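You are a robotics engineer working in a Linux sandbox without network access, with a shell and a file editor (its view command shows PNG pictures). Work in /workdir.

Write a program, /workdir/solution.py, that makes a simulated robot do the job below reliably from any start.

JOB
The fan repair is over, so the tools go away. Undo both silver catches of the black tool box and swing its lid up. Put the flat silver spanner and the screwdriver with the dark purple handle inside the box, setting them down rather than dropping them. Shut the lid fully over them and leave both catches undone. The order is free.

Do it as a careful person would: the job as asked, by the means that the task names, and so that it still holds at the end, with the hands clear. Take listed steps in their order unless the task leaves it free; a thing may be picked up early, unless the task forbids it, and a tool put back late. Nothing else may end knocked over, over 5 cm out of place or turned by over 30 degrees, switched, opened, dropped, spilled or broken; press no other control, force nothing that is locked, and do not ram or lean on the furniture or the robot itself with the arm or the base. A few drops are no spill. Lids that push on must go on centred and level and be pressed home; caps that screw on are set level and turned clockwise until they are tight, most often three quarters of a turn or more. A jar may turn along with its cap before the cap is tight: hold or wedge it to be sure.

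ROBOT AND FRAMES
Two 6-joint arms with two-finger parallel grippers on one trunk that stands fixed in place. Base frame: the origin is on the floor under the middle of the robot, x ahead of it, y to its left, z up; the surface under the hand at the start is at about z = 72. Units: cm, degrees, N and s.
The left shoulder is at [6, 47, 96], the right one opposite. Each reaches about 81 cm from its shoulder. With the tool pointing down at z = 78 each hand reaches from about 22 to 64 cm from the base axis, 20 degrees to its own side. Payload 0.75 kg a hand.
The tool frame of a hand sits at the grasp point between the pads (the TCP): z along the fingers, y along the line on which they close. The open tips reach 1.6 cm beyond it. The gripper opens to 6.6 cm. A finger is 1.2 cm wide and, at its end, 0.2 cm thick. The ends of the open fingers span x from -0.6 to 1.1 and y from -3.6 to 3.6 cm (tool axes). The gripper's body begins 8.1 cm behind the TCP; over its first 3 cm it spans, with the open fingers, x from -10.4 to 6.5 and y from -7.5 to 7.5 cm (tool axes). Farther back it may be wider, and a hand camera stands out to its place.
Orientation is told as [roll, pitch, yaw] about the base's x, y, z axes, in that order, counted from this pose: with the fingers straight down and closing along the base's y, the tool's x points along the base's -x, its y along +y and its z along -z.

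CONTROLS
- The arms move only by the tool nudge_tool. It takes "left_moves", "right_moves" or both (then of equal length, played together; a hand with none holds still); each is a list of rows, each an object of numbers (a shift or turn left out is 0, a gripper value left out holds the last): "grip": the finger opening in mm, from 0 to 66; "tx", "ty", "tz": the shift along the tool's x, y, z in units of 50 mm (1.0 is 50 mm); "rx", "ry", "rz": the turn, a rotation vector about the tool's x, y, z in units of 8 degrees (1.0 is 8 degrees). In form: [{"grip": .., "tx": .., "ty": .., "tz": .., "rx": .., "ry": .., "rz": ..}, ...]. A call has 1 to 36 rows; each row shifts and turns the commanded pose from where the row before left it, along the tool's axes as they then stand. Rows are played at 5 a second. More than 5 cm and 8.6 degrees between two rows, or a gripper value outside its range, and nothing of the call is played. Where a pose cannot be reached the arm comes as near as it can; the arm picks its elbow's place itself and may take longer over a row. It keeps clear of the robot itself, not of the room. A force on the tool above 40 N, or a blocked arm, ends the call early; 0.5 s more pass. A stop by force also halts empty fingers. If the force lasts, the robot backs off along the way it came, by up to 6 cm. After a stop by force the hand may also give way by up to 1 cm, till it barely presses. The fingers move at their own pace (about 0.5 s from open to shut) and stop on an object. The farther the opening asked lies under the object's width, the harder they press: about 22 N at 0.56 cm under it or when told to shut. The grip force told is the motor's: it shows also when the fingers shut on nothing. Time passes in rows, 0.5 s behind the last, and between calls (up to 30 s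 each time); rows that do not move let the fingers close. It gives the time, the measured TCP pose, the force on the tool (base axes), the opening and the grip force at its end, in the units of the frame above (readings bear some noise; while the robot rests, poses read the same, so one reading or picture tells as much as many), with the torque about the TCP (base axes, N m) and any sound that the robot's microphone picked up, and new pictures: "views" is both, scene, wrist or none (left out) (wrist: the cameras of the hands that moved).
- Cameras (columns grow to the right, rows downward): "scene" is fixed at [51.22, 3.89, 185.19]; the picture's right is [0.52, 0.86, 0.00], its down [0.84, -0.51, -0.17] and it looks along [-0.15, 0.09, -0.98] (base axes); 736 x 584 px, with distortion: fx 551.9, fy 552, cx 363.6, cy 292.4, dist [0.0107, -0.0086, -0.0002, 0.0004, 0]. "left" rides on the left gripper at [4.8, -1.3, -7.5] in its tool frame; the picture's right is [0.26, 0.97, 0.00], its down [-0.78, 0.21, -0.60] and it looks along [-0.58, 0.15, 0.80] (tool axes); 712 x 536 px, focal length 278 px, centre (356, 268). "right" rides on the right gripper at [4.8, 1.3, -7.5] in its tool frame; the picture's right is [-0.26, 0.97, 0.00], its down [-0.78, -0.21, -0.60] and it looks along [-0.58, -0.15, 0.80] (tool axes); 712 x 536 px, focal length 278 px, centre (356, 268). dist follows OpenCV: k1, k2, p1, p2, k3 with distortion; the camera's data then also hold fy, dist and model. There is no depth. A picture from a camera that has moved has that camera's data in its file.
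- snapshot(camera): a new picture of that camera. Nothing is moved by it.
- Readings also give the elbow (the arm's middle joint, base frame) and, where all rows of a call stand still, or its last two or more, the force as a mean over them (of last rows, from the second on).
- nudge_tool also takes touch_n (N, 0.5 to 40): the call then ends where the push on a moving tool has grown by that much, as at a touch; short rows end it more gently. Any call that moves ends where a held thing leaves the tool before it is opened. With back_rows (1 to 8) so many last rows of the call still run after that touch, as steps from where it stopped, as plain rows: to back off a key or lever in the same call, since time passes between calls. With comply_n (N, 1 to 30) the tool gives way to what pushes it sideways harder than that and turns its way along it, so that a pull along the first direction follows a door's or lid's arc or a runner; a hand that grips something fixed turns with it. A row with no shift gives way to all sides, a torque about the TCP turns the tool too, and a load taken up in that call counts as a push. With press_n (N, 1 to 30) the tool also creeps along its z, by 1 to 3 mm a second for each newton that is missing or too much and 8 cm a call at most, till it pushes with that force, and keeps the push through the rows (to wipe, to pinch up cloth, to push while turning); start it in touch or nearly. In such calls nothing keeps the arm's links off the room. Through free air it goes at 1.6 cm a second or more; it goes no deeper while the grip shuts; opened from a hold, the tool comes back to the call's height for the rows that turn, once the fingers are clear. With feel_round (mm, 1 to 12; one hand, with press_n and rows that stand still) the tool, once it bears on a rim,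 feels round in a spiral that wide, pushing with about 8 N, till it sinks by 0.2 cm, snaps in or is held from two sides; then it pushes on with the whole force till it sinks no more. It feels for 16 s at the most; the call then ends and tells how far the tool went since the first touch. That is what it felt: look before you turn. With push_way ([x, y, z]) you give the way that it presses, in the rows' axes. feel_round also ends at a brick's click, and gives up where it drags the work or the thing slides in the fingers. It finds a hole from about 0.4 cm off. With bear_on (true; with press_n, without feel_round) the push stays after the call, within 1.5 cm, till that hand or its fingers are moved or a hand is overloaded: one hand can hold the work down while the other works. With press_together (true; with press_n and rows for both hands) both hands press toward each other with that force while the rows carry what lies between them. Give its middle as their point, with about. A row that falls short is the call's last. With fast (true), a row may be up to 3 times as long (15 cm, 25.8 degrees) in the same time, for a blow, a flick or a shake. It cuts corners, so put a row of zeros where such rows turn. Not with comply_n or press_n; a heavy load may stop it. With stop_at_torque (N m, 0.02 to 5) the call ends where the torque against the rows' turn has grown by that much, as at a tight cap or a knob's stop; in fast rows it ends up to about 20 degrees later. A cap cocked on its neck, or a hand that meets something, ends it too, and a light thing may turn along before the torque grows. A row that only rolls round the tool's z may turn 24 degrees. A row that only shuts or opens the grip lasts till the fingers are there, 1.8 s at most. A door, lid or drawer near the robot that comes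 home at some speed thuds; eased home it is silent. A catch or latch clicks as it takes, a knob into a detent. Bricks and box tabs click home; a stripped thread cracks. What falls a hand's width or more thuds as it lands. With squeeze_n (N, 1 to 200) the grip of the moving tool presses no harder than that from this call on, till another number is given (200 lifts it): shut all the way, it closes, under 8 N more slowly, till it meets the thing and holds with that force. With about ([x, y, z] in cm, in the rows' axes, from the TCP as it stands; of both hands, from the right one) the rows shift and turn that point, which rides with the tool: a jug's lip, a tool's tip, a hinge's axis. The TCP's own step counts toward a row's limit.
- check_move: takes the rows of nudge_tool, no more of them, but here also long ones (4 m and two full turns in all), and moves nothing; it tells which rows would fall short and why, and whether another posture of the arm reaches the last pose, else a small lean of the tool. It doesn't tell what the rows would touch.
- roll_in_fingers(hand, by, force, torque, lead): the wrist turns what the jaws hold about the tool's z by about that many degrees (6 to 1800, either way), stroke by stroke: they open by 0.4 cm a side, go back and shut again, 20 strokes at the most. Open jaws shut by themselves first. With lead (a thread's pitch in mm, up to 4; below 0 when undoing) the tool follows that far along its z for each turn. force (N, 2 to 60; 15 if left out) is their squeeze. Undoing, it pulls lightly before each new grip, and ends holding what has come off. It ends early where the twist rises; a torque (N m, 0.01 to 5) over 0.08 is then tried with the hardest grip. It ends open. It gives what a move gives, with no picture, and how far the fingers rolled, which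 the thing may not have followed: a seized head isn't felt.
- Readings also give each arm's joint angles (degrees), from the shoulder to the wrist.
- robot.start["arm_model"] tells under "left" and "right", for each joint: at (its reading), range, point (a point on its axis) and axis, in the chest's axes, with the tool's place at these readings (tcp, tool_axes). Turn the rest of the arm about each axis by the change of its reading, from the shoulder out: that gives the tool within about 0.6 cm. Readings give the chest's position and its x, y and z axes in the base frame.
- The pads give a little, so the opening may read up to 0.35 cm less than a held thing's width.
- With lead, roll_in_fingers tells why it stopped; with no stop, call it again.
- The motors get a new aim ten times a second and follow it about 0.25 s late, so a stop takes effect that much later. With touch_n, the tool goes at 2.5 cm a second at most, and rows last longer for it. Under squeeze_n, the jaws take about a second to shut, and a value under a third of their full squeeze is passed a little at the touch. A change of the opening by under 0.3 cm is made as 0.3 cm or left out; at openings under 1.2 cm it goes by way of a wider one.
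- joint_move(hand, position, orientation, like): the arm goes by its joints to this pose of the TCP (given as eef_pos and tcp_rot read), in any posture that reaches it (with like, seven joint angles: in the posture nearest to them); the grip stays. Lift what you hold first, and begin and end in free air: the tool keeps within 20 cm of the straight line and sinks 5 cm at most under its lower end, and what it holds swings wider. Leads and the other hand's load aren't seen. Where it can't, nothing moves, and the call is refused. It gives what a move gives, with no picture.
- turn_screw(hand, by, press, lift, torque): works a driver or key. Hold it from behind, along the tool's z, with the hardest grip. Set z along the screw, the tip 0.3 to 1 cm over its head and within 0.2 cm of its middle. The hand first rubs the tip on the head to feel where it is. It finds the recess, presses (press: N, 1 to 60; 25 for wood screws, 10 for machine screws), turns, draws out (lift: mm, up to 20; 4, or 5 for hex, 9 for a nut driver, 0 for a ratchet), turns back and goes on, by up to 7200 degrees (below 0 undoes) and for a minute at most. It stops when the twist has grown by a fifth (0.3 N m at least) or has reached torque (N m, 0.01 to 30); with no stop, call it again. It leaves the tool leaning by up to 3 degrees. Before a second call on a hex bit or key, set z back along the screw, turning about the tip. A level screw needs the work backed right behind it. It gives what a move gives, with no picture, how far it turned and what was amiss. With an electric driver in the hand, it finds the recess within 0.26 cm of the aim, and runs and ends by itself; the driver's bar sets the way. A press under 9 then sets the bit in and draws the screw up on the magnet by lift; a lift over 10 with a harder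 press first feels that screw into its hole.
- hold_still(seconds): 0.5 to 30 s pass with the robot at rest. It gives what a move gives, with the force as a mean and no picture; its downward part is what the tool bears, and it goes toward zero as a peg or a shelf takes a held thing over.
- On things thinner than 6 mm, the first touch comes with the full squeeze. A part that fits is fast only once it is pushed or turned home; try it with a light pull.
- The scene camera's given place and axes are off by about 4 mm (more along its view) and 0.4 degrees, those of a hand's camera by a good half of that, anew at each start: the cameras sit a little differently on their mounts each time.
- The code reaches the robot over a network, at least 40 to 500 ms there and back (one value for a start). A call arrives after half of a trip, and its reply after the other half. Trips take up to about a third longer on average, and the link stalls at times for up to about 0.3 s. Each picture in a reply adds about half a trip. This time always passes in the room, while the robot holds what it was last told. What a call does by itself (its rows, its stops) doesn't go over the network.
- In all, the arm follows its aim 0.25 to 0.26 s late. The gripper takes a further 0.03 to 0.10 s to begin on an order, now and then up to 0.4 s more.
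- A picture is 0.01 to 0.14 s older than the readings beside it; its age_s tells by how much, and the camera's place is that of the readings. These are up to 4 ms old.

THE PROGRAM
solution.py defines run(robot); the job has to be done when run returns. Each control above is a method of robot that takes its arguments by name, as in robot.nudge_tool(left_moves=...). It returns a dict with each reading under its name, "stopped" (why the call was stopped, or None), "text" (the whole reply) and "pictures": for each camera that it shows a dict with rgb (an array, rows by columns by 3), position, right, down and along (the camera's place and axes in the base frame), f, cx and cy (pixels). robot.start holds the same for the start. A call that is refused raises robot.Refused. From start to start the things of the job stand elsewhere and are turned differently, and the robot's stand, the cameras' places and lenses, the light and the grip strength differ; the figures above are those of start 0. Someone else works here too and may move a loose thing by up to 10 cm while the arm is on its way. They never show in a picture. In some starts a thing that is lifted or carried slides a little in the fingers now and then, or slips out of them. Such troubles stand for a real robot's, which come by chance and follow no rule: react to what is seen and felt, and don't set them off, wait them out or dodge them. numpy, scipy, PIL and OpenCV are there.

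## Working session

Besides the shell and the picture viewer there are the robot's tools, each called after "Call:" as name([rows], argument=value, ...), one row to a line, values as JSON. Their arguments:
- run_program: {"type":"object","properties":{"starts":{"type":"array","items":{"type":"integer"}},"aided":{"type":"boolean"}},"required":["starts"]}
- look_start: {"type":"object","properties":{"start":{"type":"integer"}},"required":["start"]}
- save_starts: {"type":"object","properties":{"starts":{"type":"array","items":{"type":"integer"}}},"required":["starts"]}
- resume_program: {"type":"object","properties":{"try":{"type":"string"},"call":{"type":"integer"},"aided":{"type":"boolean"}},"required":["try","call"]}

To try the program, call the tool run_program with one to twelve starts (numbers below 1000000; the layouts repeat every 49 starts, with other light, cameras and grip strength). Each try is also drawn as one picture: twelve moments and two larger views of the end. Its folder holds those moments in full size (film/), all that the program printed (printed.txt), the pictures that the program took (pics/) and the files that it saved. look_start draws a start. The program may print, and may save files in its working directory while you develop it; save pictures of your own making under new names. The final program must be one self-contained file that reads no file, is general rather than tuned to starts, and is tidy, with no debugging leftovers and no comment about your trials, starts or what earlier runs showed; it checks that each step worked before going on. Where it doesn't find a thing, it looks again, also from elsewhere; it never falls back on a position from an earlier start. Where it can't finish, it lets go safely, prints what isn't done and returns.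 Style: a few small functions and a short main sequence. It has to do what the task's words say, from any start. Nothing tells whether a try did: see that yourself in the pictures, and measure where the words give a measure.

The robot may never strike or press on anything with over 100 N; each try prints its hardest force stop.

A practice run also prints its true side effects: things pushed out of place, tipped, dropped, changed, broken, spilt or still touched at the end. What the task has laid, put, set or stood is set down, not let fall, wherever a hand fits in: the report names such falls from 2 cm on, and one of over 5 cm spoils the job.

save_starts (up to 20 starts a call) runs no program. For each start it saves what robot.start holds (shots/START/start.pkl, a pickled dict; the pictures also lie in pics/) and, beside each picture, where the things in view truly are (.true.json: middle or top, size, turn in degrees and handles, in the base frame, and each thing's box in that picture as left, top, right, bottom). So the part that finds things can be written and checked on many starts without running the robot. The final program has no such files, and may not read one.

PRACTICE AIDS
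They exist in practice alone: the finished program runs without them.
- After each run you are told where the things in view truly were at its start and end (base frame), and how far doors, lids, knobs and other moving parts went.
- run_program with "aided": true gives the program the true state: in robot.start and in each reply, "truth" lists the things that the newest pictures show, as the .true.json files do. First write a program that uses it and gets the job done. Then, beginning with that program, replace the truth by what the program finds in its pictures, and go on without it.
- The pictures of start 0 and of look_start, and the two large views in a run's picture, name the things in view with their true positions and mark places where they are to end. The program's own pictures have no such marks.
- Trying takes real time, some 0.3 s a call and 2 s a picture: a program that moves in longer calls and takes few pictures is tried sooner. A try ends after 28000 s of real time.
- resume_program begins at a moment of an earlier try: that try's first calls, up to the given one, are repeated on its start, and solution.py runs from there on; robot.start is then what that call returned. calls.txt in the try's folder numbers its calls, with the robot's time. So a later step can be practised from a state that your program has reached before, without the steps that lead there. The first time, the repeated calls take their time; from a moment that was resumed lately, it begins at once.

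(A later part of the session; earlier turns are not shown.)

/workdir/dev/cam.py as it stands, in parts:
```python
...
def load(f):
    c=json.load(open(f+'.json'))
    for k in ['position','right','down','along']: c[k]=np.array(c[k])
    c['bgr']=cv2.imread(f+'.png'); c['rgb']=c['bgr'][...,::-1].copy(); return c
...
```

```bash
cd /workdir; ls; ls dev runs; cat dev/lib0.py; cat dev/arm0.py; cat dev/sfm1.py; cat dev/e8.py
```

```text
crop.py
dev
last.sh
mont.py
pics
runs
shots
solution.py
start0
tab.py
v
dev:
arm0.py
cam.py
e1.py
e2.py
e3.py
e4.py
e5.py
e6.py
e7.py
e8.py
fitlid.py
kin.py
lib0.py
sfm1.py

runs:
002_start1
004_start0
005_start4
006_start4
007_start4
008_start4
009_start4
010_start13
010_start4
import numpy as np, cv2, pickle, time
from scipy.spatial.transform import Rotation as Rot
np.set_printoptions(precision=2, suppress=True, linewidth=160)
R0=np.diag([-1.,1,-1])
def rpy2R(r): return Rot.from_euler('xyz',r,degrees=True).as_matrix()@R0
def R2rpy(R): return Rot.from_matrix(R@R0).as_euler('xyz',degrees=True)
def unit(v): v=np.asarray(v,float); return v/np.linalg.norm(v)
def frame(z,y):
    z=unit(z); y=np.asarray(y,float); y=unit(y-z*(y@z)); return np.column_stack([np.cross(y,z),y,z])
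def pose(r,h): return np.array(r[h+'_eef_pos'],float), rpy2R(r[h+'_tcp_rot'])
def rows_to(p,R,p1,R1,step=4.0,turn=8.0,n=None):
    rv=Rot.from_matrix(R.T@R1).as_rotvec()
    if n is None: n=max(1,int(np.ceil(max(np.linalg.norm(p1-p)/step,np.degrees(np.linalg.norm(rv))/turn))))
    out=[];d=(p1-p)/n
    for i in range(n):
        Ri=R@Rot.from_rotvec(rv*i/n).as_matrix()
        t=Ri.T@d/5; w=np.degrees(rv/n)/8
        out.append(dict(tx=float(t[0]),ty=float(t[1]),tz=float(t[2]),rx=float(w[0]),ry=float(w[1]),rz=float(w[2])))
    return out
def truth(r):
    t=r.get('truth')
    if isinstance(t,dict): t=t['things']
    return {x['name']:x for x in t}
SIDE={'left':-1,'right':1}
def Rz(a): a=np.radians(a); c,s=np.cos(a),np.sin(a); return np.array([[c,-s,0],[s,c,0],[0,0,1.]])
def Ry(a): a=np.radians(a); c,s=np.cos(a),np.sin(a); return np.array([[c,0,s],[0,1.,0],[-s,0,c]])
def Rx(a): a=np.radians(a); c,s=np.cos(a),np.sin(a); return np.array([[1.,0,0],[0,c,-s],[0,s,c]])
def ik(h,p,R,flip=False):
    s=SIDE[h]; w=np.asarray(p)-19.97*R[:,2]-np.array([6,-47*s,96])
    a=np.degrees(np.arctan2(w[1],w[0])); d=np.linalg.norm(w); L1=np.hypot(30,5.95);L2=30; off=np.degrees(np.arctan2(5.95,30))
    c=(d*d-L1*L1-L2*L2)/(2*L1*L2)
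    if abs(c)>1: return None
    e=np.degrees(np.arccos(c)); q4=e+off
    q2=np.degrees(np.arctan2(np.hypot(w[0],w[1]),w[2])-np.arctan2(L2*np.sin(np.radians(e)),L1+L2*c))-off
    M=(Rz(a)@Ry(q2+q4)).T@R
    q6=np.degrees(np.arccos(np.clip(M[2,2],-1,1))); q5=np.degrees(np.arctan2(M[1,2],M[0,2])); q7=np.degrees(np.arctan2(M[2,1],-M[2,0]))
    if flip: q6=-q6; q5=(q5+360)%360-180; q7=(q7+360)%360-180
    return np.array([s*a,q2,0,q4,s*q5,q6,s*q7])
class Bot:
    def __init__(s,robot): s.robot=robot; s.r=robot.start
    def go(s,h,p1,R1,grip=None,step=4.0,**k):
        p,R=pose(s.r,h)
        rows=rows_to(p,R,np.array(p1,float),R1,step=step)
        if grip is not None: rows[0]['grip']=grip
        s.r=r=s.robot.nudge_tool(**{h+'_moves':rows},**k)
        p,R2=pose(r,h)
        print(h,'want',np.array(p1,float),'err',p-p1,np.degrees(Rot.from_matrix(R2@R1.T).as_rotvec()),'F',r[h+'_force'],'gap',r[h+'_finger_gap'],r['stopped'],r['t'],r[h+'_joint angles'])
        return r
def fk(h,q):
    s=SIDE[h]; A=Rz(s*q[0]); e=np.array([6,-47*s,96])+A@Ry(q[1])@[5.95,0,30]; F=A@Ry(q[1]+q[3]); w=e+30*F[:,2]
    R=F@Rz(s*q[4])@Ry(q[5])@Rz(s*q[6]); return w+19.97*R[:,2],R
LO=np.array([-170,-100,0,14,-170,8,-170]);HI=np.array([170,68,0,174,170,122,170])
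def okq(q): return q is not None and (q>=LO-1e-6).all() and (q<=HI+1e-6).all()
TIP=np.array([0.25,0,1.6])
class Arm:
    def __init__(s,robot,h,st):
        s.robot=robot;s.h=h;s.st=st;s.cp,s.cR=pose(st['r'],h)
    @property
    def r(s): return s.st['r']
    def pose(s): return pose(s.r,s.h)
    def at(s,pt=TIP): p,R=s.pose(); return p+R@pt
    def send(s,path,grip=None,step=4.0,still=0,**k):
        rows=[];p,R=s.cp,s.cR
        for p1,R1 in path:
            rows+=rows_to(p,R,np.array(p1,float),R1,step=step);p,R=np.array(p1,float),R1
        rows+=[{} for _ in range(still)]
        if grip is not None: rows[0]['grip']=grip
        for i in range(0,len(rows),36):
            r=s.st['r']=s.robot.nudge_tool(**{s.h+'_moves':rows[i:i+36]},**k)
            if r['stopped']: break
        s.cp,s.cR=p,R
        if r['stopped']:
            print('   STOP',r['stopped'])
            s.cp,s.cR=s.pose()
        return r
    def go(s,x,R,pt=TIP,fix=0,tol=.15,tag='',views=None,**k):
        x=np.array(x,float)
        assert okq(ik(s.h,x-R@pt,R)),ik(s.h,x-R@pt,R)
        if views and not fix: k['views']=views
        s.send([(x-R@pt,R)],**k)
        for i in range(fix):
            e=x-s.at(pt)
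            if np.linalg.norm(e)<tol or np.linalg.norm(e)>2.5 or s.r['stopped']: break
            s.send([(s.cp+e,s.cR)])
        if views and fix: s.send([(s.cp,s.cR)],views=views)
        s.show(tag,x,pt)
    def jgo(s,x,R,pt=TIP,**k):
        q0=ik(s.h,s.cp,s.cR); q1=ik(s.h,np.array(x,float)-R@pt,R); assert okq(q1),q1
        n=int(np.ceil(abs(q1-q0).max()/4))+1
        s.send([fk(s.h,q0+(q1-q0)*t) for t in np.linspace(0,1,n+1)[1:]],**k); s.show('jgo',x,pt)
    def show(s,tag,x=None,pt=TIP):
        t=truth(s.r) if s.r.get('truth') else {}
        print(tag,s.h,'want',x,'at',s.at(pt),'F',s.r[s.h+'_force'],'gap',s.r[s.h+'_finger_gap'],{k.replace('tool box ','')[:5]:v.get('now') for k,v in t.items() if 'now' in v},t.get('tool box',{}).get('centre'),[l for l in s.r['text'].split('\n') if 'sound' in l or 'hear' in l],s.r['t'])
def tilted(n,u,lean,tilt):
    back=np.cos(np.radians(lean))*(np.cos(np.radians(tilt))*np.array([0,0,1.])+np.sin(np.radians(tilt))*u)+np.sin(np.radians(lean))*n
    R=frame(-back,n)
    return R if R[:,0]@(np.cos(np.radians(tilt))*-u+np.sin(np.radians(tilt))*np.array([0,0,1.]))>0 else frame(-back,-n)
import sys; sys.path.insert(0,'/workdir/dev')
from cam import *
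run=sys.argv[1]
log=pickle.load(open(run+'/log.pkl','rb'))
masks={}
for h in SIDE:
    st=np.array([cv2.cvtColor(l['pic']['rgb'],cv2.COLOR_RGB2GRAY) for l in log if l['h']==h])
    m=(np.percentile(st,75,axis=0)<75).astype(np.uint8); m=cv2.morphologyEx(m,cv2.MORPH_CLOSE,np.ones((41,41)))
    masks[h]=255*(1-cv2.dilate(m,np.ones((15,15)))); 
sift=cv2.SIFT_create(2500,contrastThreshold=.012,edgeThreshold=8)
F=[]
for l in log:
    g=cv2.cvtColor(l['pic']['rgb'],cv2.COLOR_RGB2GRAY); g=(255*(g/255)**.7).astype(np.uint8)
    k,d=sift.detectAndCompute(g,masks.get(l['h']))
    d=np.sqrt(d/d.sum(1,keepdims=True)); uv=np.array([x.pt for x in k])-.25; c=l['pic']
    xy=(uv+.5-[c['cx'],c['cy']])/c['f']
    F.append((uv,xy,d.astype(np.float32)))
print([len(f[0]) for f in F])
def Rc(c): return np.column_stack([c['right'],c['down'],c['along']])
M=[]
for i in range(len(log)):
    for j in range(i):
        ci,cj=log[i]['pic'],log[j]['pic']
        if ci['along']@cj['along']<.3: continue
        S=F[i][2]@F[j][2].T; D=np.sqrt(np.maximum(2-2*S,0))
        b=D.argmin(1); o=np.partition(D,1,axis=1); ok=(o[:,0]<.8*o[:,1])&(D.argmin(0)[b]==np.arange(len(b)))
        a=np.nonzero(ok)[0]; b=b[a]
        if len(a)<12: continue
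        ra=np.c_[F[i][1][a],np.ones(len(a))]@Rc(ci).T; rb=np.c_[F[j][1][b],np.ones(len(a))]@Rc(cj).T
        ra/=np.linalg.norm(ra,axis=1)[:,None]; rb/=np.linalg.norm(rb,axis=1)[:,None]
        t=unit(ci['position']-cj['position']); e=abs(np.cross(ra,rb)@t)
        g=(e<.2)&((ra*rb).sum(1)>.3); a,b=a[g],b[g]
        if len(a)<12: continue
        E,inl=cv2.findEssentialMat(F[i][1][a],F[j][1][b],np.eye(3),cv2.RANSAC,.999,1.2/278)
        if inl is None or inl.sum()<12 or inl.mean()<.45: continue
        inl=inl.ravel()>0; M.append((i,j,a[inl],b[inl]))
print(len(M),sum(len(m[2]) for m in M))
for l in log: l['pic']={k:v for k,v in l['pic'].items() if k!='rgb'}
pickle.dump((log,[(f[0],f[1]) for f in F],M),open(run+'/sfm.pkl','wb'))
def hand_pts(p,R):
    P=np.array([[0,0,1.6],[-10.4,0,-8],[-10.4,0,-14],[6.5,0,-7],[0,7.5,-8],[0,-7.5,-8],[0,0,-20],[4,0,-20],[-4,0,-20]])
    return p+P@R.T
def safe(h,q):
    P=hand_pts(*fk(h,q))
    over=(P[:,0]>30)&(P[:,1]<22)
    return (P[over,2]>96).all() and (P[:,2]>80).all() and (P[P[:,0]<23,2]>90).all() and (P[:,1]>-55).all() and (P[:,0]>15).all()
def run(robot):
    st={'r':robot.start}; arms={h:Arm(robot,h,st) for h in SIDE}
    rng=np.random.default_rng(1); log=[]
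    for h,o in (('right','left'),('left','right')):
        arms[o].jgo([30,-47*SIDE[o],116],R0,np.zeros(3),grip=0)
        a=arms[h]; q=ik(h,a.cp,a.cR); k=0
        while k<45:
            q1=q+rng.normal(size=7)*[12,12,0,18,35,18,35]
            if not okq(q1): continue
            p,R=fk(h,q1); d=np.array([48,0,80])-p
            if R[:,2]@unit(d)<.6 or R[2,2]>-.2 or p[2]>116 or q1[5]<15: continue
            if not all(safe(h,q+(q1-q)*t) for t in np.linspace(0,1,12)): continue
            a.jgo(p,R,np.zeros(3),grip=0); q=q1; k+=1
            r=st['r']=robot.nudge_tool(**{h+'_moves':[{}]},views='wrist')
            log.append(dict(h=h,cmd=q1,q=r[h+'_joint angles'],pose=pose(r,h),F=r[h+'_force'],pic=r['pictures'][h]))
    arms['left'].jgo([30,47,116],R0,np.zeros(3))
    log.append(dict(h='scene',pic=robot.snapshot(camera='scene')['pictures']['scene']))
    pickle.dump(log,open('log.pkl','wb'))
```

View /workdir/start0/pics/000_scene.png

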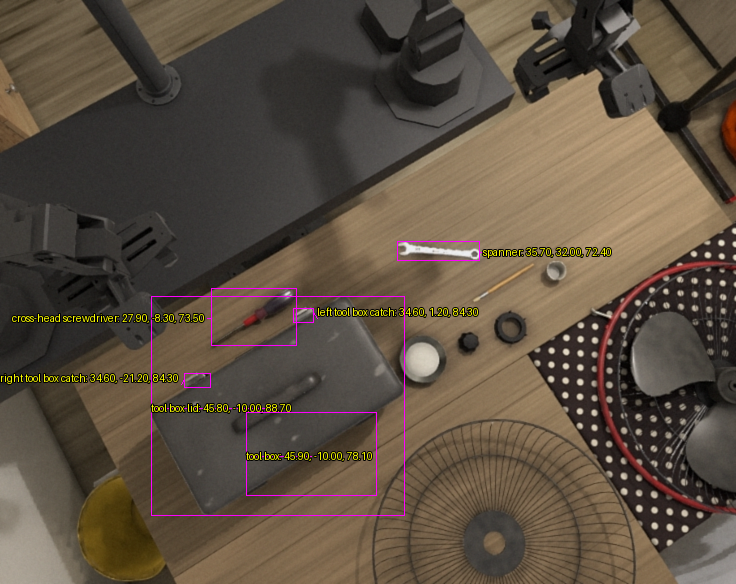

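```bash
cd /workdir; cat dev/cam.py; cat > dev/sfm2.py <<'EOF'
import sys; sys.path.insert(0,'/workdir/dev')
from cam import *
from scipy.optimize import least_squares
from scipy.sparse import lil_matrix
run=sys.argv[1]
log,F,M=pickle.load(open(run+'/sfm.pkl','rb'))
def Rc(c): return np.column_stack([c['right'],c['down'],c['along']])
N=len(log)
print({k:(v if k!='rgb' else 0) for k,v in log[0]['pic'].items()}, log[-1]['pic'])
I=np.concatenate([np.full(len(m[2]),m[0]) for m in M]);J=np.concatenate([np.full(len(m[2]),m[1]) for m in M])
def rays(i,idx):
    uv=F[i][0][idx]; c=log[i]['pic']
    xy=(uv+.5-[c['cx'],c['cy']])/c['f']
    if 'dist' in c and c['dist'] is not None and len(c['dist']):
        K=np.array([[c['f'],0,c['cx']],[0,c.get('fy',c['f']),c['cy']],[0,0,1]])
        xy=cv2.undistortPoints((uv+.5).reshape(-1,1,2),K,np.array(c['dist'])).reshape(-1,2)
    r=np.c_[xy,np.ones(len(xy))]; return r/np.linalg.norm(r,axis=1)[:,None]
A=np.concatenate([rays(m[0],m[2]) for m in M]);B=np.concatenate([rays(m[1],m[3]) for m in M])
P0=np.array([l['pic']['position'] for l in log]);R0s=np.array([Rot.from_matrix(Rc(l['pic'])).as_matrix() for l in log])
def epi(P,Rs):
    a=np.einsum('nij,nj->ni',Rs[I],A);b=np.einsum('nij,nj->ni',Rs[J],B);t=P[I]-P[J];t/=np.linalg.norm(t,axis=1)[:,None]
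    ta=np.cross(t,a);tb=np.cross(t,b)
    return (ta*b).sum(1)/np.sqrt((ta**2).sum(1)+(tb**2).sum(1))*278
def unpack(x):
    x=x.reshape(N,6); return P0+x[:,:3],Rot.from_rotvec(np.radians(x[:,3:])).as_matrix()@R0s
def res(x):
    return np.r_[epi(*unpack(x)),(x.reshape(N,6)/[4,4,4,15,15,15]).ravel()]
if __name__=='__main__':
    S=lil_matrix((len(I)+6*N,6*N),dtype=int)
    for k in range(6):
        S[np.arange(len(I)),6*I+k]=1;S[np.arange(len(I)),6*J+k]=1
    S[len(I)+np.arange(6*N),np.arange(6*N)]=1
    from scipy.optimize._numdiff import approx_derivative,group_columns
    import scipy.sparse as sp
    x=np.zeros(6*N); G=group_columns(S)
    for sc in (30,20,10,5,3,2,1,1,.7,.5,.5,.5,.5):
        r=res(x); w=np.ones(len(r)); w[:len(I)]=1/np.sqrt(1+(r[:len(I)]/sc)**2)
        Jm=sp.diags(w)@approx_derivative(res,x,method='2-point',abs_step=1e-5,sparsity=(S,G))
        x=x-np.linalg.solve((Jm.T@Jm).toarray(),Jm.T@(w*r))
        print(sc,np.median(abs(res(x)[:len(I)])))
    cnt=np.bincount(np.r_[I,J],minlength=N)
    for i in range(N): print(i,log[i]['h'],cnt[i],x.reshape(N,6)[i],log[i].get('q'))
    pickle.dump((unpack(x),cnt,abs(res(x)[:len(I)])<1.5),open(run+'/ba.pkl','wb'))
EOF
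time python dev/sfm2.py runs/010_start4
```

```text
import json,cv2,numpy as np,sys
sys.path.insert(0,'/workdir/dev'); sys.path.insert(0,'/workdir')
from lib0 import *
def load(f):
    c=json.load(open(f+'.json'))
    for k in ['position','right','down','along']: c[k]=np.array(c[k])
    c['bgr']=cv2.imread(f+'.png'); c['rgb']=c['bgr'][...,::-1].copy(); return c
def proj(c,P):
    P=np.asarray(P,float)-c['position']
    x,y,z=P@c['right'],P@c['down'],P@c['along']; x=x/z;y=y/z
    if 'dist' in c:
        k1,k2,p1,p2,k3=c['dist']; r=x*x+y*y; g=1+k1*r+k2*r*r+k3*r**3
        x,y=x*g+2*p1*x*y+p2*(r+2*x*x), y*g+p1*(r+2*y*y)+2*p2*x*y
    return np.stack([c['cx']+c['f']*x,c['cy']+c.get('fy',c['f'])*y],-1)
def ray(c,uv):
    uv=np.asarray(uv,float)
    return ((uv[...,0:1]-c['cx'])/c['f'])*c['right']+((uv[...,1:2]-c['cy'])/c.get('fy',c['f']))*c['down']+c['along']
def hit(c,uv,n,d):
    r=ray(c,uv); n=np.asarray(n,float); t=(d-c['position']@n)/(r@n); return c['position']+r*np.asarray(t)[...,None]
def rrect(a,b,r,z,n=6):
    P=[]
    for k,(sx,sy) in enumerate([(1,1),(-1,1),(-1,-1),(1,-1)]):
        for t in np.linspace(0,90,n)+90*k: P.append([sx*(a-r)+r*np.cos(np.radians(t)),sy*(b-r)+r*np.sin(np.radians(t)),z])
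    return np.array(P+P[:1])
def dens(P,n=20): return np.concatenate([np.linspace(a,b,n) for a,b in zip(P[:-1],P[1:])])
def draw(im,c,P,col,s=1):
    P=dens(np.asarray(P,float)); ok=(P-c['position'])@c['along']>1
    uv=(proj(c,P)+.5)*s-.5
    for a,b,o in zip(uv[:-1],uv[1:],ok[:-1]&ok[1:]):
        if o and np.abs(a).max()<1e4: cv2.line(im,tuple(np.round(a*16).astype(int).tolist()),tuple(np.round(b*16).astype(int).tolist()),col,1,cv2.LINE_AA,4)
{'position': array([ 31.54, -13.66, 119.99]), 'right': array([ 0.5 ,  0.86, -0.04]), 'down': array([ 0.43, -0.21,  0.88]), 'along': array([ 0.75, -0.46, -0.47]), 'f': 278.1, 'cx': 356.0, 'cy': 268.0, 'age_s': 0.104} {'position': array([ 44.36,   0.15, 176.96]), 'right': array([-0.63,  0.77,  0.  ]), 'down': array([ 0.77,  0.63, -0.11]), 'along': array([-0.09, -0.07, -0.99]), 'f': 778.2, 'cx': 363.6, 'cy': 292.4, 'fy': 778.4, 'dist': array([ 0.01, -0.01, -0.  ,  0.  ,  0.  ]), 'model': 'radial', 'age_s': 0.12}
30 0.574062590830239
20 0.5354702966428774
10 0.4723375679489349
5 0.40646094579642117
3 0.3575869580789429
2 0.32533914518136303
1 0.3030439309793817
1 0.2904836723523426
0.7 0.27815357854346656
0.5 0.26959140117793046
0.5 0.26159360343187416
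0.5 0.2584341650747236
0.5 0.25567416497856427
0 right 115 [ 0.7   0.15  0.93  0.53 -3.83 -1.38] [53.8, 16.6, 0.0, 53.0, -26.6, 108.1, 59.8]
1 right 221 [ 0.51  0.25  0.79 -0.38 -3.01 -1.28] [40.6, 19.1, 0.0, 56.6, -0.6, 78.6, 68.7]
2 right 41 [-0.15  1.29  3.23 -3.12 -5.17 -0.33] [55.0, 18.2, 0.0, 69.3, 8.0, 94.3, 56.9]
3 right 374 [-0.02  0.55  0.41 -0.95 -3.11  0.38] [37.5, 16.4, 0.0, 84.1, 15.2, 65.2, 14.9]
4 right 163 [ 2.28 -0.09  0.98 -1.64 -0.8   1.24] [22.3, 21.7, 0.0, 75.2, 3.7, 74.7, 0.6]
5 right 617 [-0.04  0.27 -0.04 -2.07 -1.5  -0.68] [19.8, 19.9, 0.0, 70.1, 29.5, 69.6, -4.0]
6 right 547 [-0.06  0.42 -0.08 -1.66 -1.81 -0.6 ] [24.3, 14.9, 0.0, 77.1, 38.8, 44.2, 22.7]
7 right 600 [ 0.18  0.5   0.5  -0.9  -2.82  0.18] [34.7, 9.1, 0.0, 86.3, 6.9, 51.0, 29.6]
8 right 630 [-0.42  0.41  0.42 -1.53 -1.99  0.58] [36.2, 10.3, 0.0, 98.0, 68.8, 46.0, 9.1]
9 right 343 [-0.41  0.83  0.28 -1.23 -2.21  1.12] [30.8, 12.6, 0.0, 99.5, 41.5, 36.0, 39.8]
10 right 491 [-0.78  0.61 -0.59 -1.39 -2.39  0.02] [30.2, -5.7, 0.0, 106.9, 72.4, 30.4, 68.6]
11 right 124 [-0.34  0.7   0.17 -1.   -2.36  0.67] [28.5, -7.1, 0.0, 117.6, 46.3, 41.5, 95.1]
12 right 13 [-0.11 -1.24 -0.13 -4.31  0.03  7.97] [23.9, -21.9, 0.0, 132.8, 21.0, 58.5, 99.4]
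13 right 52 [-3.45 -2.27  4.83 -1.66 -7.75  2.72] [26.1, -19.6, 0.0, 121.7, 12.5, 67.1, 135.0]
14 right 54 [-0.52 -0.54  0.1  -1.2  -2.31  0.91] [11.9, -17.3, 0.0, 125.8, 18.7, 60.7, 154.1]
15 right 167 [ 0.19  1.48 -2.95 -2.34 -1.82 -0.01] [7.8, -5.8, 0.0, 114.1, 48.7, 44.5, 58.8]
16 right 284 [ 0.17  0.28 -0.65 -2.43 -0.28 -0.21] [2.4, -21.9, 0.0, 118.6, 30.7, 59.5, 28.0]
17 right 48 [ 0.29  0.43 -1.23 -2.39  0.07  0.27] [-4.0, -21.7, 0.0, 123.0, 30.2, 69.2, 61.3]
18 right 406 [ 0.54  0.47 -3.65 -1.84 -3.81 -0.73] [16.2, -25.0, 0.0, 109.5, -0.9, 58.3, 27.8]
19 right 823 [ 0.24  0.05  0.5  -1.22 -2.49 -0.09] [28.1, -15.5, 0.0, 109.0, 8.5, 48.2, -12.8]
20 right 857 [ 0.16 -0.23  0.25 -1.79 -1.48 -1.01] [21.9, -27.3, 0.0, 118.6, 49.6, 50.2, -58.4]
21 right 807 [-0.02  0.13  0.7  -2.08 -0.95 -0.56] [17.6, -41.9, 0.0, 140.5, 61.0, 39.5, -71.8]
22 right 603 [ 0.58 -0.34  0.15 -1.72 -1.41  0.12] [11.7, -39.4, 0.0, 137.5, 28.7, 38.0, -95.3]
23 right 602 [ 0.32  0.08 -1.07 -1.9  -2.08 -0.93] [8.8, -39.4, 0.0, 125.7, 15.3, 56.2, -105.1]
24 right 354 [-0.19 -0.37 -0.8  -1.44 -1.4  -0.19] [4.9, -30.8, 0.0, 125.9, 22.5, 33.3, -92.4]
25 right 410 [ 0.12  0.42  0.21 -1.02 -2.56  1.58] [20.7, -24.8, 0.0, 130.2, -12.0, 28.0, -88.0]
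26 right 325 [-0.32  0.04  0.8  -2.4  -0.26  0.09] [2.4, -24.1, 0.0, 121.8, 11.9, 43.9, -44.6]
27 right 410 [ 0.42 -0.03 -0.17 -2.14 -0.2   1.01] [2.0, -27.9, 0.0, 134.4, 29.4, 32.4, 6.8]
28 right 106 [ 0.3  -0.04  0.4  -1.3  -2.3   0.75] [28.8, -25.4, 0.0, 128.8, 11.3, 69.1, 13.9]
29 right 691 [ 0.74 -0.11  0.21 -1.8  -0.98 -0.19] [14.1, -36.1, 0.0, 131.1, 40.2, 31.9, -5.7]
30 right 382 [ 0.51  0.03 -1.34 -1.85 -1.51 -0.33] [13.5, -37.3, 0.0, 133.9, 64.3, 18.4, -24.5]
31 right 499 [-0.17  0.24 -0.03 -2.39 -0.37  0.08] [7.3, -42.1, 0.0, 147.2, 55.3, 44.6, -55.1]
32 right 111 [ 0.06  0.04  0.04 -2.23 -0.94  1.14] [11.2, -35.3, 0.0, 146.7, 30.9, 60.8, -50.8]
33 right 369 [ 0.15 -0.18  0.27 -2.11 -1.48 -0.89] [16.8, -38.2, 0.0, 128.4, 33.5, 74.7, -47.7]
34 right 265 [-0.35 -0.34 -2.12 -1.98 -1.61 -2.  ] [-3.6, -47.6, 0.0, 122.5, 11.7, 77.1, -98.0]
35 right 312 [-0.33 -0.02 -0.24 -2.57  0.87  0.74] [-8.6, -36.0, 0.0, 144.3, 37.0, 52.0, -24.3]
36 right 656 [-0.18  0.12 -0.32 -2.7   0.64 -0.02] [-3.2, -36.5, 0.0, 138.9, 51.4, 57.5, -36.2]
37 right 333 [-0.26  0.25  0.01 -2.34 -0.38  0.89] [5.8, -39.1, 0.0, 153.7, 53.4, 39.8, -85.5]
38 right 674 [ 0.17 -0.99  0.44 -2.64  0.82 -1.07] [-6.0, -39.3, 0.0, 127.2, 44.4, 73.9, -110.1]
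39 right 511 [-0.71 -1.09  0.75 -2.94  1.02 -1.13] [-5.9, -39.1, 0.0, 131.4, 57.5, 89.0, -124.5]
40 right 503 [ 0.39 -0.76 -0.48 -2.39  0.36 -0.5 ] [-4.9, -27.4, 0.0, 120.6, 37.6, 68.0, -103.3]
41 right 652 [-0.28  0.32  0.24 -2.06 -1.05  0.18] [22.3, -17.5, 0.0, 126.6, 73.6, 50.4, -131.6]
42 right 30 [-0.81 -0.76  1.64 -1.75 -1.14  0.79] [23.7, 2.0, 0.0, 111.0, 35.8, 43.2, -167.6]
43 right 478 [-0.28 -0.1   0.19 -2.01 -1.19 -0.81] [22.8, 4.5, 0.0, 91.9, 65.3, 56.0, -121.8]
44 right 204 [-2.06  1.87 -1.81 -1.65 -3.46 -2.36] [18.2, 17.5, 0.0, 69.5, 17.5, 53.5, -108.4]
45 left 37 [ 1.18 -0.7  -0.78  0.03  0.4  -2.85] [0.7, -1.1, 0.0, 80.5, 8.7, 106.1, -8.2]
46 left 107 [ 0.75 -0.15  0.23  0.08 -0.21 -2.29] [-0.2, -4.1, 0.0, 97.0, 18.9, 100.1, -29.6]
47 left 86 [ 0.91 -0.82  0.09  0.18 -0.65 -1.95] [-10.6, -4.1, 0.0, 109.0, 34.0, 97.4, -8.1]
48 left 134 [ 0.11 -0.32  1.05 -0.09 -0.64 -2.02] [-32.7, 12.2, 0.0, 104.5, 24.6, 91.7, -16.9]
49 left 682 [-0.19  0.13 -0.08  0.43 -0.81 -1.14] [-42.9, 22.4, 0.0, 85.1, 44.0, 89.3, -29.2]
50 left 493 [ 0.14 -0.11  0.13  0.4  -0.4  -1.34] [-59.2, 24.9, 0.0, 74.9, 39.0, 101.0, 8.2]
51 left 494 [-0.25 -0.21  0.4  -0.64 -1.06 -1.55] [-54.0, 25.0, 0.0, 88.7, 21.2, 108.4, -23.1]
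52 left 523 [-0.23  0.07  0.21  0.19 -1.66  0.33] [-32.8, 29.1, 0.0, 102.6, 64.1, 101.3, -90.5]
53 left 998 [-0.07  0.1   0.01  0.5  -1.34 -0.42] [-46.0, 20.5, 0.0, 102.6, 49.2, 94.7, -123.3]
54 left 467 [-0.25  0.32  0.47  1.35 -1.    0.01] [-34.8, 28.5, 0.0, 101.2, 64.9, 77.9, -158.7]
55 left 473 [-0.16  0.28  0.03  1.32 -0.86  0.46] [-41.2, 35.6, 0.0, 80.5, 67.9, 85.4, -152.8]
56 left 729 [ 0.02  0.05 -0.58  0.87 -1.09  0.17] [-49.2, 36.7, 0.0, 74.6, 65.0, 98.9, -89.6]
57 left 545 [ 0.05  0.13 -0.4   1.42 -0.2  -0.07] [-60.0, 37.9, 0.0, 65.2, 60.8, 92.8, -111.6]
58 left 279 [ 0.17  0.53  0.18  0.49 -1.36  0.42] [-52.8, 39.3, 0.0, 70.0, 55.8, 113.1, -166.1]
59 left 314 [ 0.47  0.06 -0.56  0.68 -0.16 -1.81] [-72.3, 39.4, 0.0, 60.1, 32.6, 101.7, -107.6]
60 left 470 [-0.09  0.11 -0.5   0.72 -1.15  1.34] [-58.3, 46.6, 0.0, 46.9, 74.9, 112.8, -137.2]
61 left 171 [-0.15  0.56 -0.1   0.23 -1.79  0.57] [-41.8, 48.6, 0.0, 25.2, 62.4, 112.0, -150.0]
62 left 395 [-0.08  0.39 -0.35  0.79 -1.03  0.41] [-46.7, 37.7, 0.0, 45.9, 63.0, 103.9, -92.8]
63 left 894 [ 0.12  0.16 -0.35 -0.18 -1.66  0.27] [-46.7, 27.3, 0.0, 75.8, 59.7, 120.4, -66.7]
64 left 492 [-0.14  0.12 -0.81 -0.46 -1.91  0.73] [-44.5, 24.0, 0.0, 82.0, 57.8, 119.9, -118.3]
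65 left 264 [ 0.3   0.61 -0.9  -0.4  -1.77  0.15] [-39.8, 24.1, 0.0, 58.4, 56.9, 115.0, -115.7]
66 left 813 [ 0.24  0.56 -0.2  -0.68 -1.27 -1.35] [-42.7, 17.3, 0.0, 73.3, 27.0, 121.2, -103.5]
67 left 283 [-0.09  0.15  0.03 -1.11 -2.05  0.22] [-35.1, 18.7, 0.0, 102.1, 40.5, 120.5, -122.4]
68 left 199 [-0.1  -0.06 -1.15 -2.04 -1.6  -2.03] [-44.9, 21.5, 0.0, 112.2, 25.8, 85.5, -72.1]
69 left 395 [-0.21  0.86 -1.14 -1.   -0.64 -2.01] [-46.1, 15.2, 0.0, 94.3, 25.8, 84.4, -71.5]
70 left 621 [ 0.37  0.59 -0.27  1.03 -0.5  -0.72] [-42.7, 16.0, 0.0, 81.0, 50.8, 86.7, -85.5]
71 left 856 [-0.21  0.11 -0.16  1.35 -0.2  -0.44] [-54.1, 34.2, 0.0, 71.0, 53.1, 87.1, -103.5]
72 left 50 [ 0.36  1.52 -0.47 -1.02 -1.54 -1.7 ] [-52.8, 41.0, 0.0, 88.8, 17.9, 99.0, -116.9]
73 left 196 [-0.34 -0.07 -0.03 -0.54 -1.71 -0.83] [-44.0, 38.8, 0.0, 112.2, 36.0, 91.0, -106.6]
74 left 454 [-0.48 -0.11  0.1   0.2  -1.24 -1.01] [-38.2, 29.3, 0.0, 87.5, 44.3, 89.6, -30.0]
75 left 603 [-0.02 -0.15 -0.16  0.85 -0.3  -1.12] [-60.6, 29.0, 0.0, 72.1, 46.3, 94.4, -10.6]
76 left 808 [-0.04 -0.02 -0.03  0.9  -0.52 -0.68] [-62.6, 18.6, 0.0, 85.4, 49.8, 100.9, -38.7]
77 left 558 [-0.3  -0.57  0.29  0.31 -0.76 -1.14] [-68.4, 43.9, 0.0, 73.1, 36.1, 104.8, -22.0]
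78 left 136 [-0.52 -0.56  0.53 -0.47 -1.45 -0.85] [-59.3, 27.8, 0.0, 109.6, 26.5, 103.9, -67.9]
79 left 345 [-0.72 -0.28  1.05  1.57  0.21 -0.31] [-69.0, 27.5, 0.0, 116.4, 61.5, 90.6, -73.9]
80 left 231 [-0.39  0.04  1.1   1.52  0.54 -0.86] [-50.8, 19.1, 0.0, 137.5, 84.4, 74.0, -53.4]
81 left 456 [-0.33 -0.    0.26  1.11 -0.29 -1.1 ] [-52.9, 20.2, 0.0, 112.4, 49.0, 73.4, -109.8]
82 left 166 [ 0.   -0.01  0.82  1.16  0.41 -1.99] [-54.7, 18.1, 0.0, 114.3, 38.5, 67.9, -95.7]
83 left 1151 [ 0.16  0.32  0.15  1.23 -0.03 -1.04] [-65.9, 8.3, 0.0, 98.9, 40.4, 89.9, -131.5]
84 left 1024 [ 0.15 -0.09  0.17  1.1  -0.81  0.24] [-74.9, 20.6, 0.0, 99.4, 49.1, 113.9, -145.8]
85 left 1244 [ 0.02 -0.08 -0.07  1.2  -0.7   0.04] [-69.6, 22.5, 0.0, 96.7, 51.9, 103.1, -142.7]
86 left 942 [-0.17 -0.14  0.07  1.13 -0.65 -0.45] [-62.8, 24.3, 0.0, 96.8, 48.8, 96.6, -112.0]
87 left 650 [ 0.33  0.09 -0.49  1.12 -0.81  0.33] [-59.2, 10.0, 0.0, 104.5, 64.2, 100.5, -97.8]
88 left 652 [-0.21 -0.07  0.27  1.49 -0.2  -0.42] [-56.1, 19.9, 0.0, 114.5, 60.5, 81.9, -115.0]
89 left 34 [-0.12 -3.33  1.94  0.69  2.39 -2.92] [-60.0, 37.0, 0.0, 100.6, 23.8, 96.3, -140.5]
90 scene 83 [ 3.25 -2.76 -1.74  1.35  1.9  -0.94] None
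real	0m3.735s
user	0m3.725s
sys	0m0.140s
```

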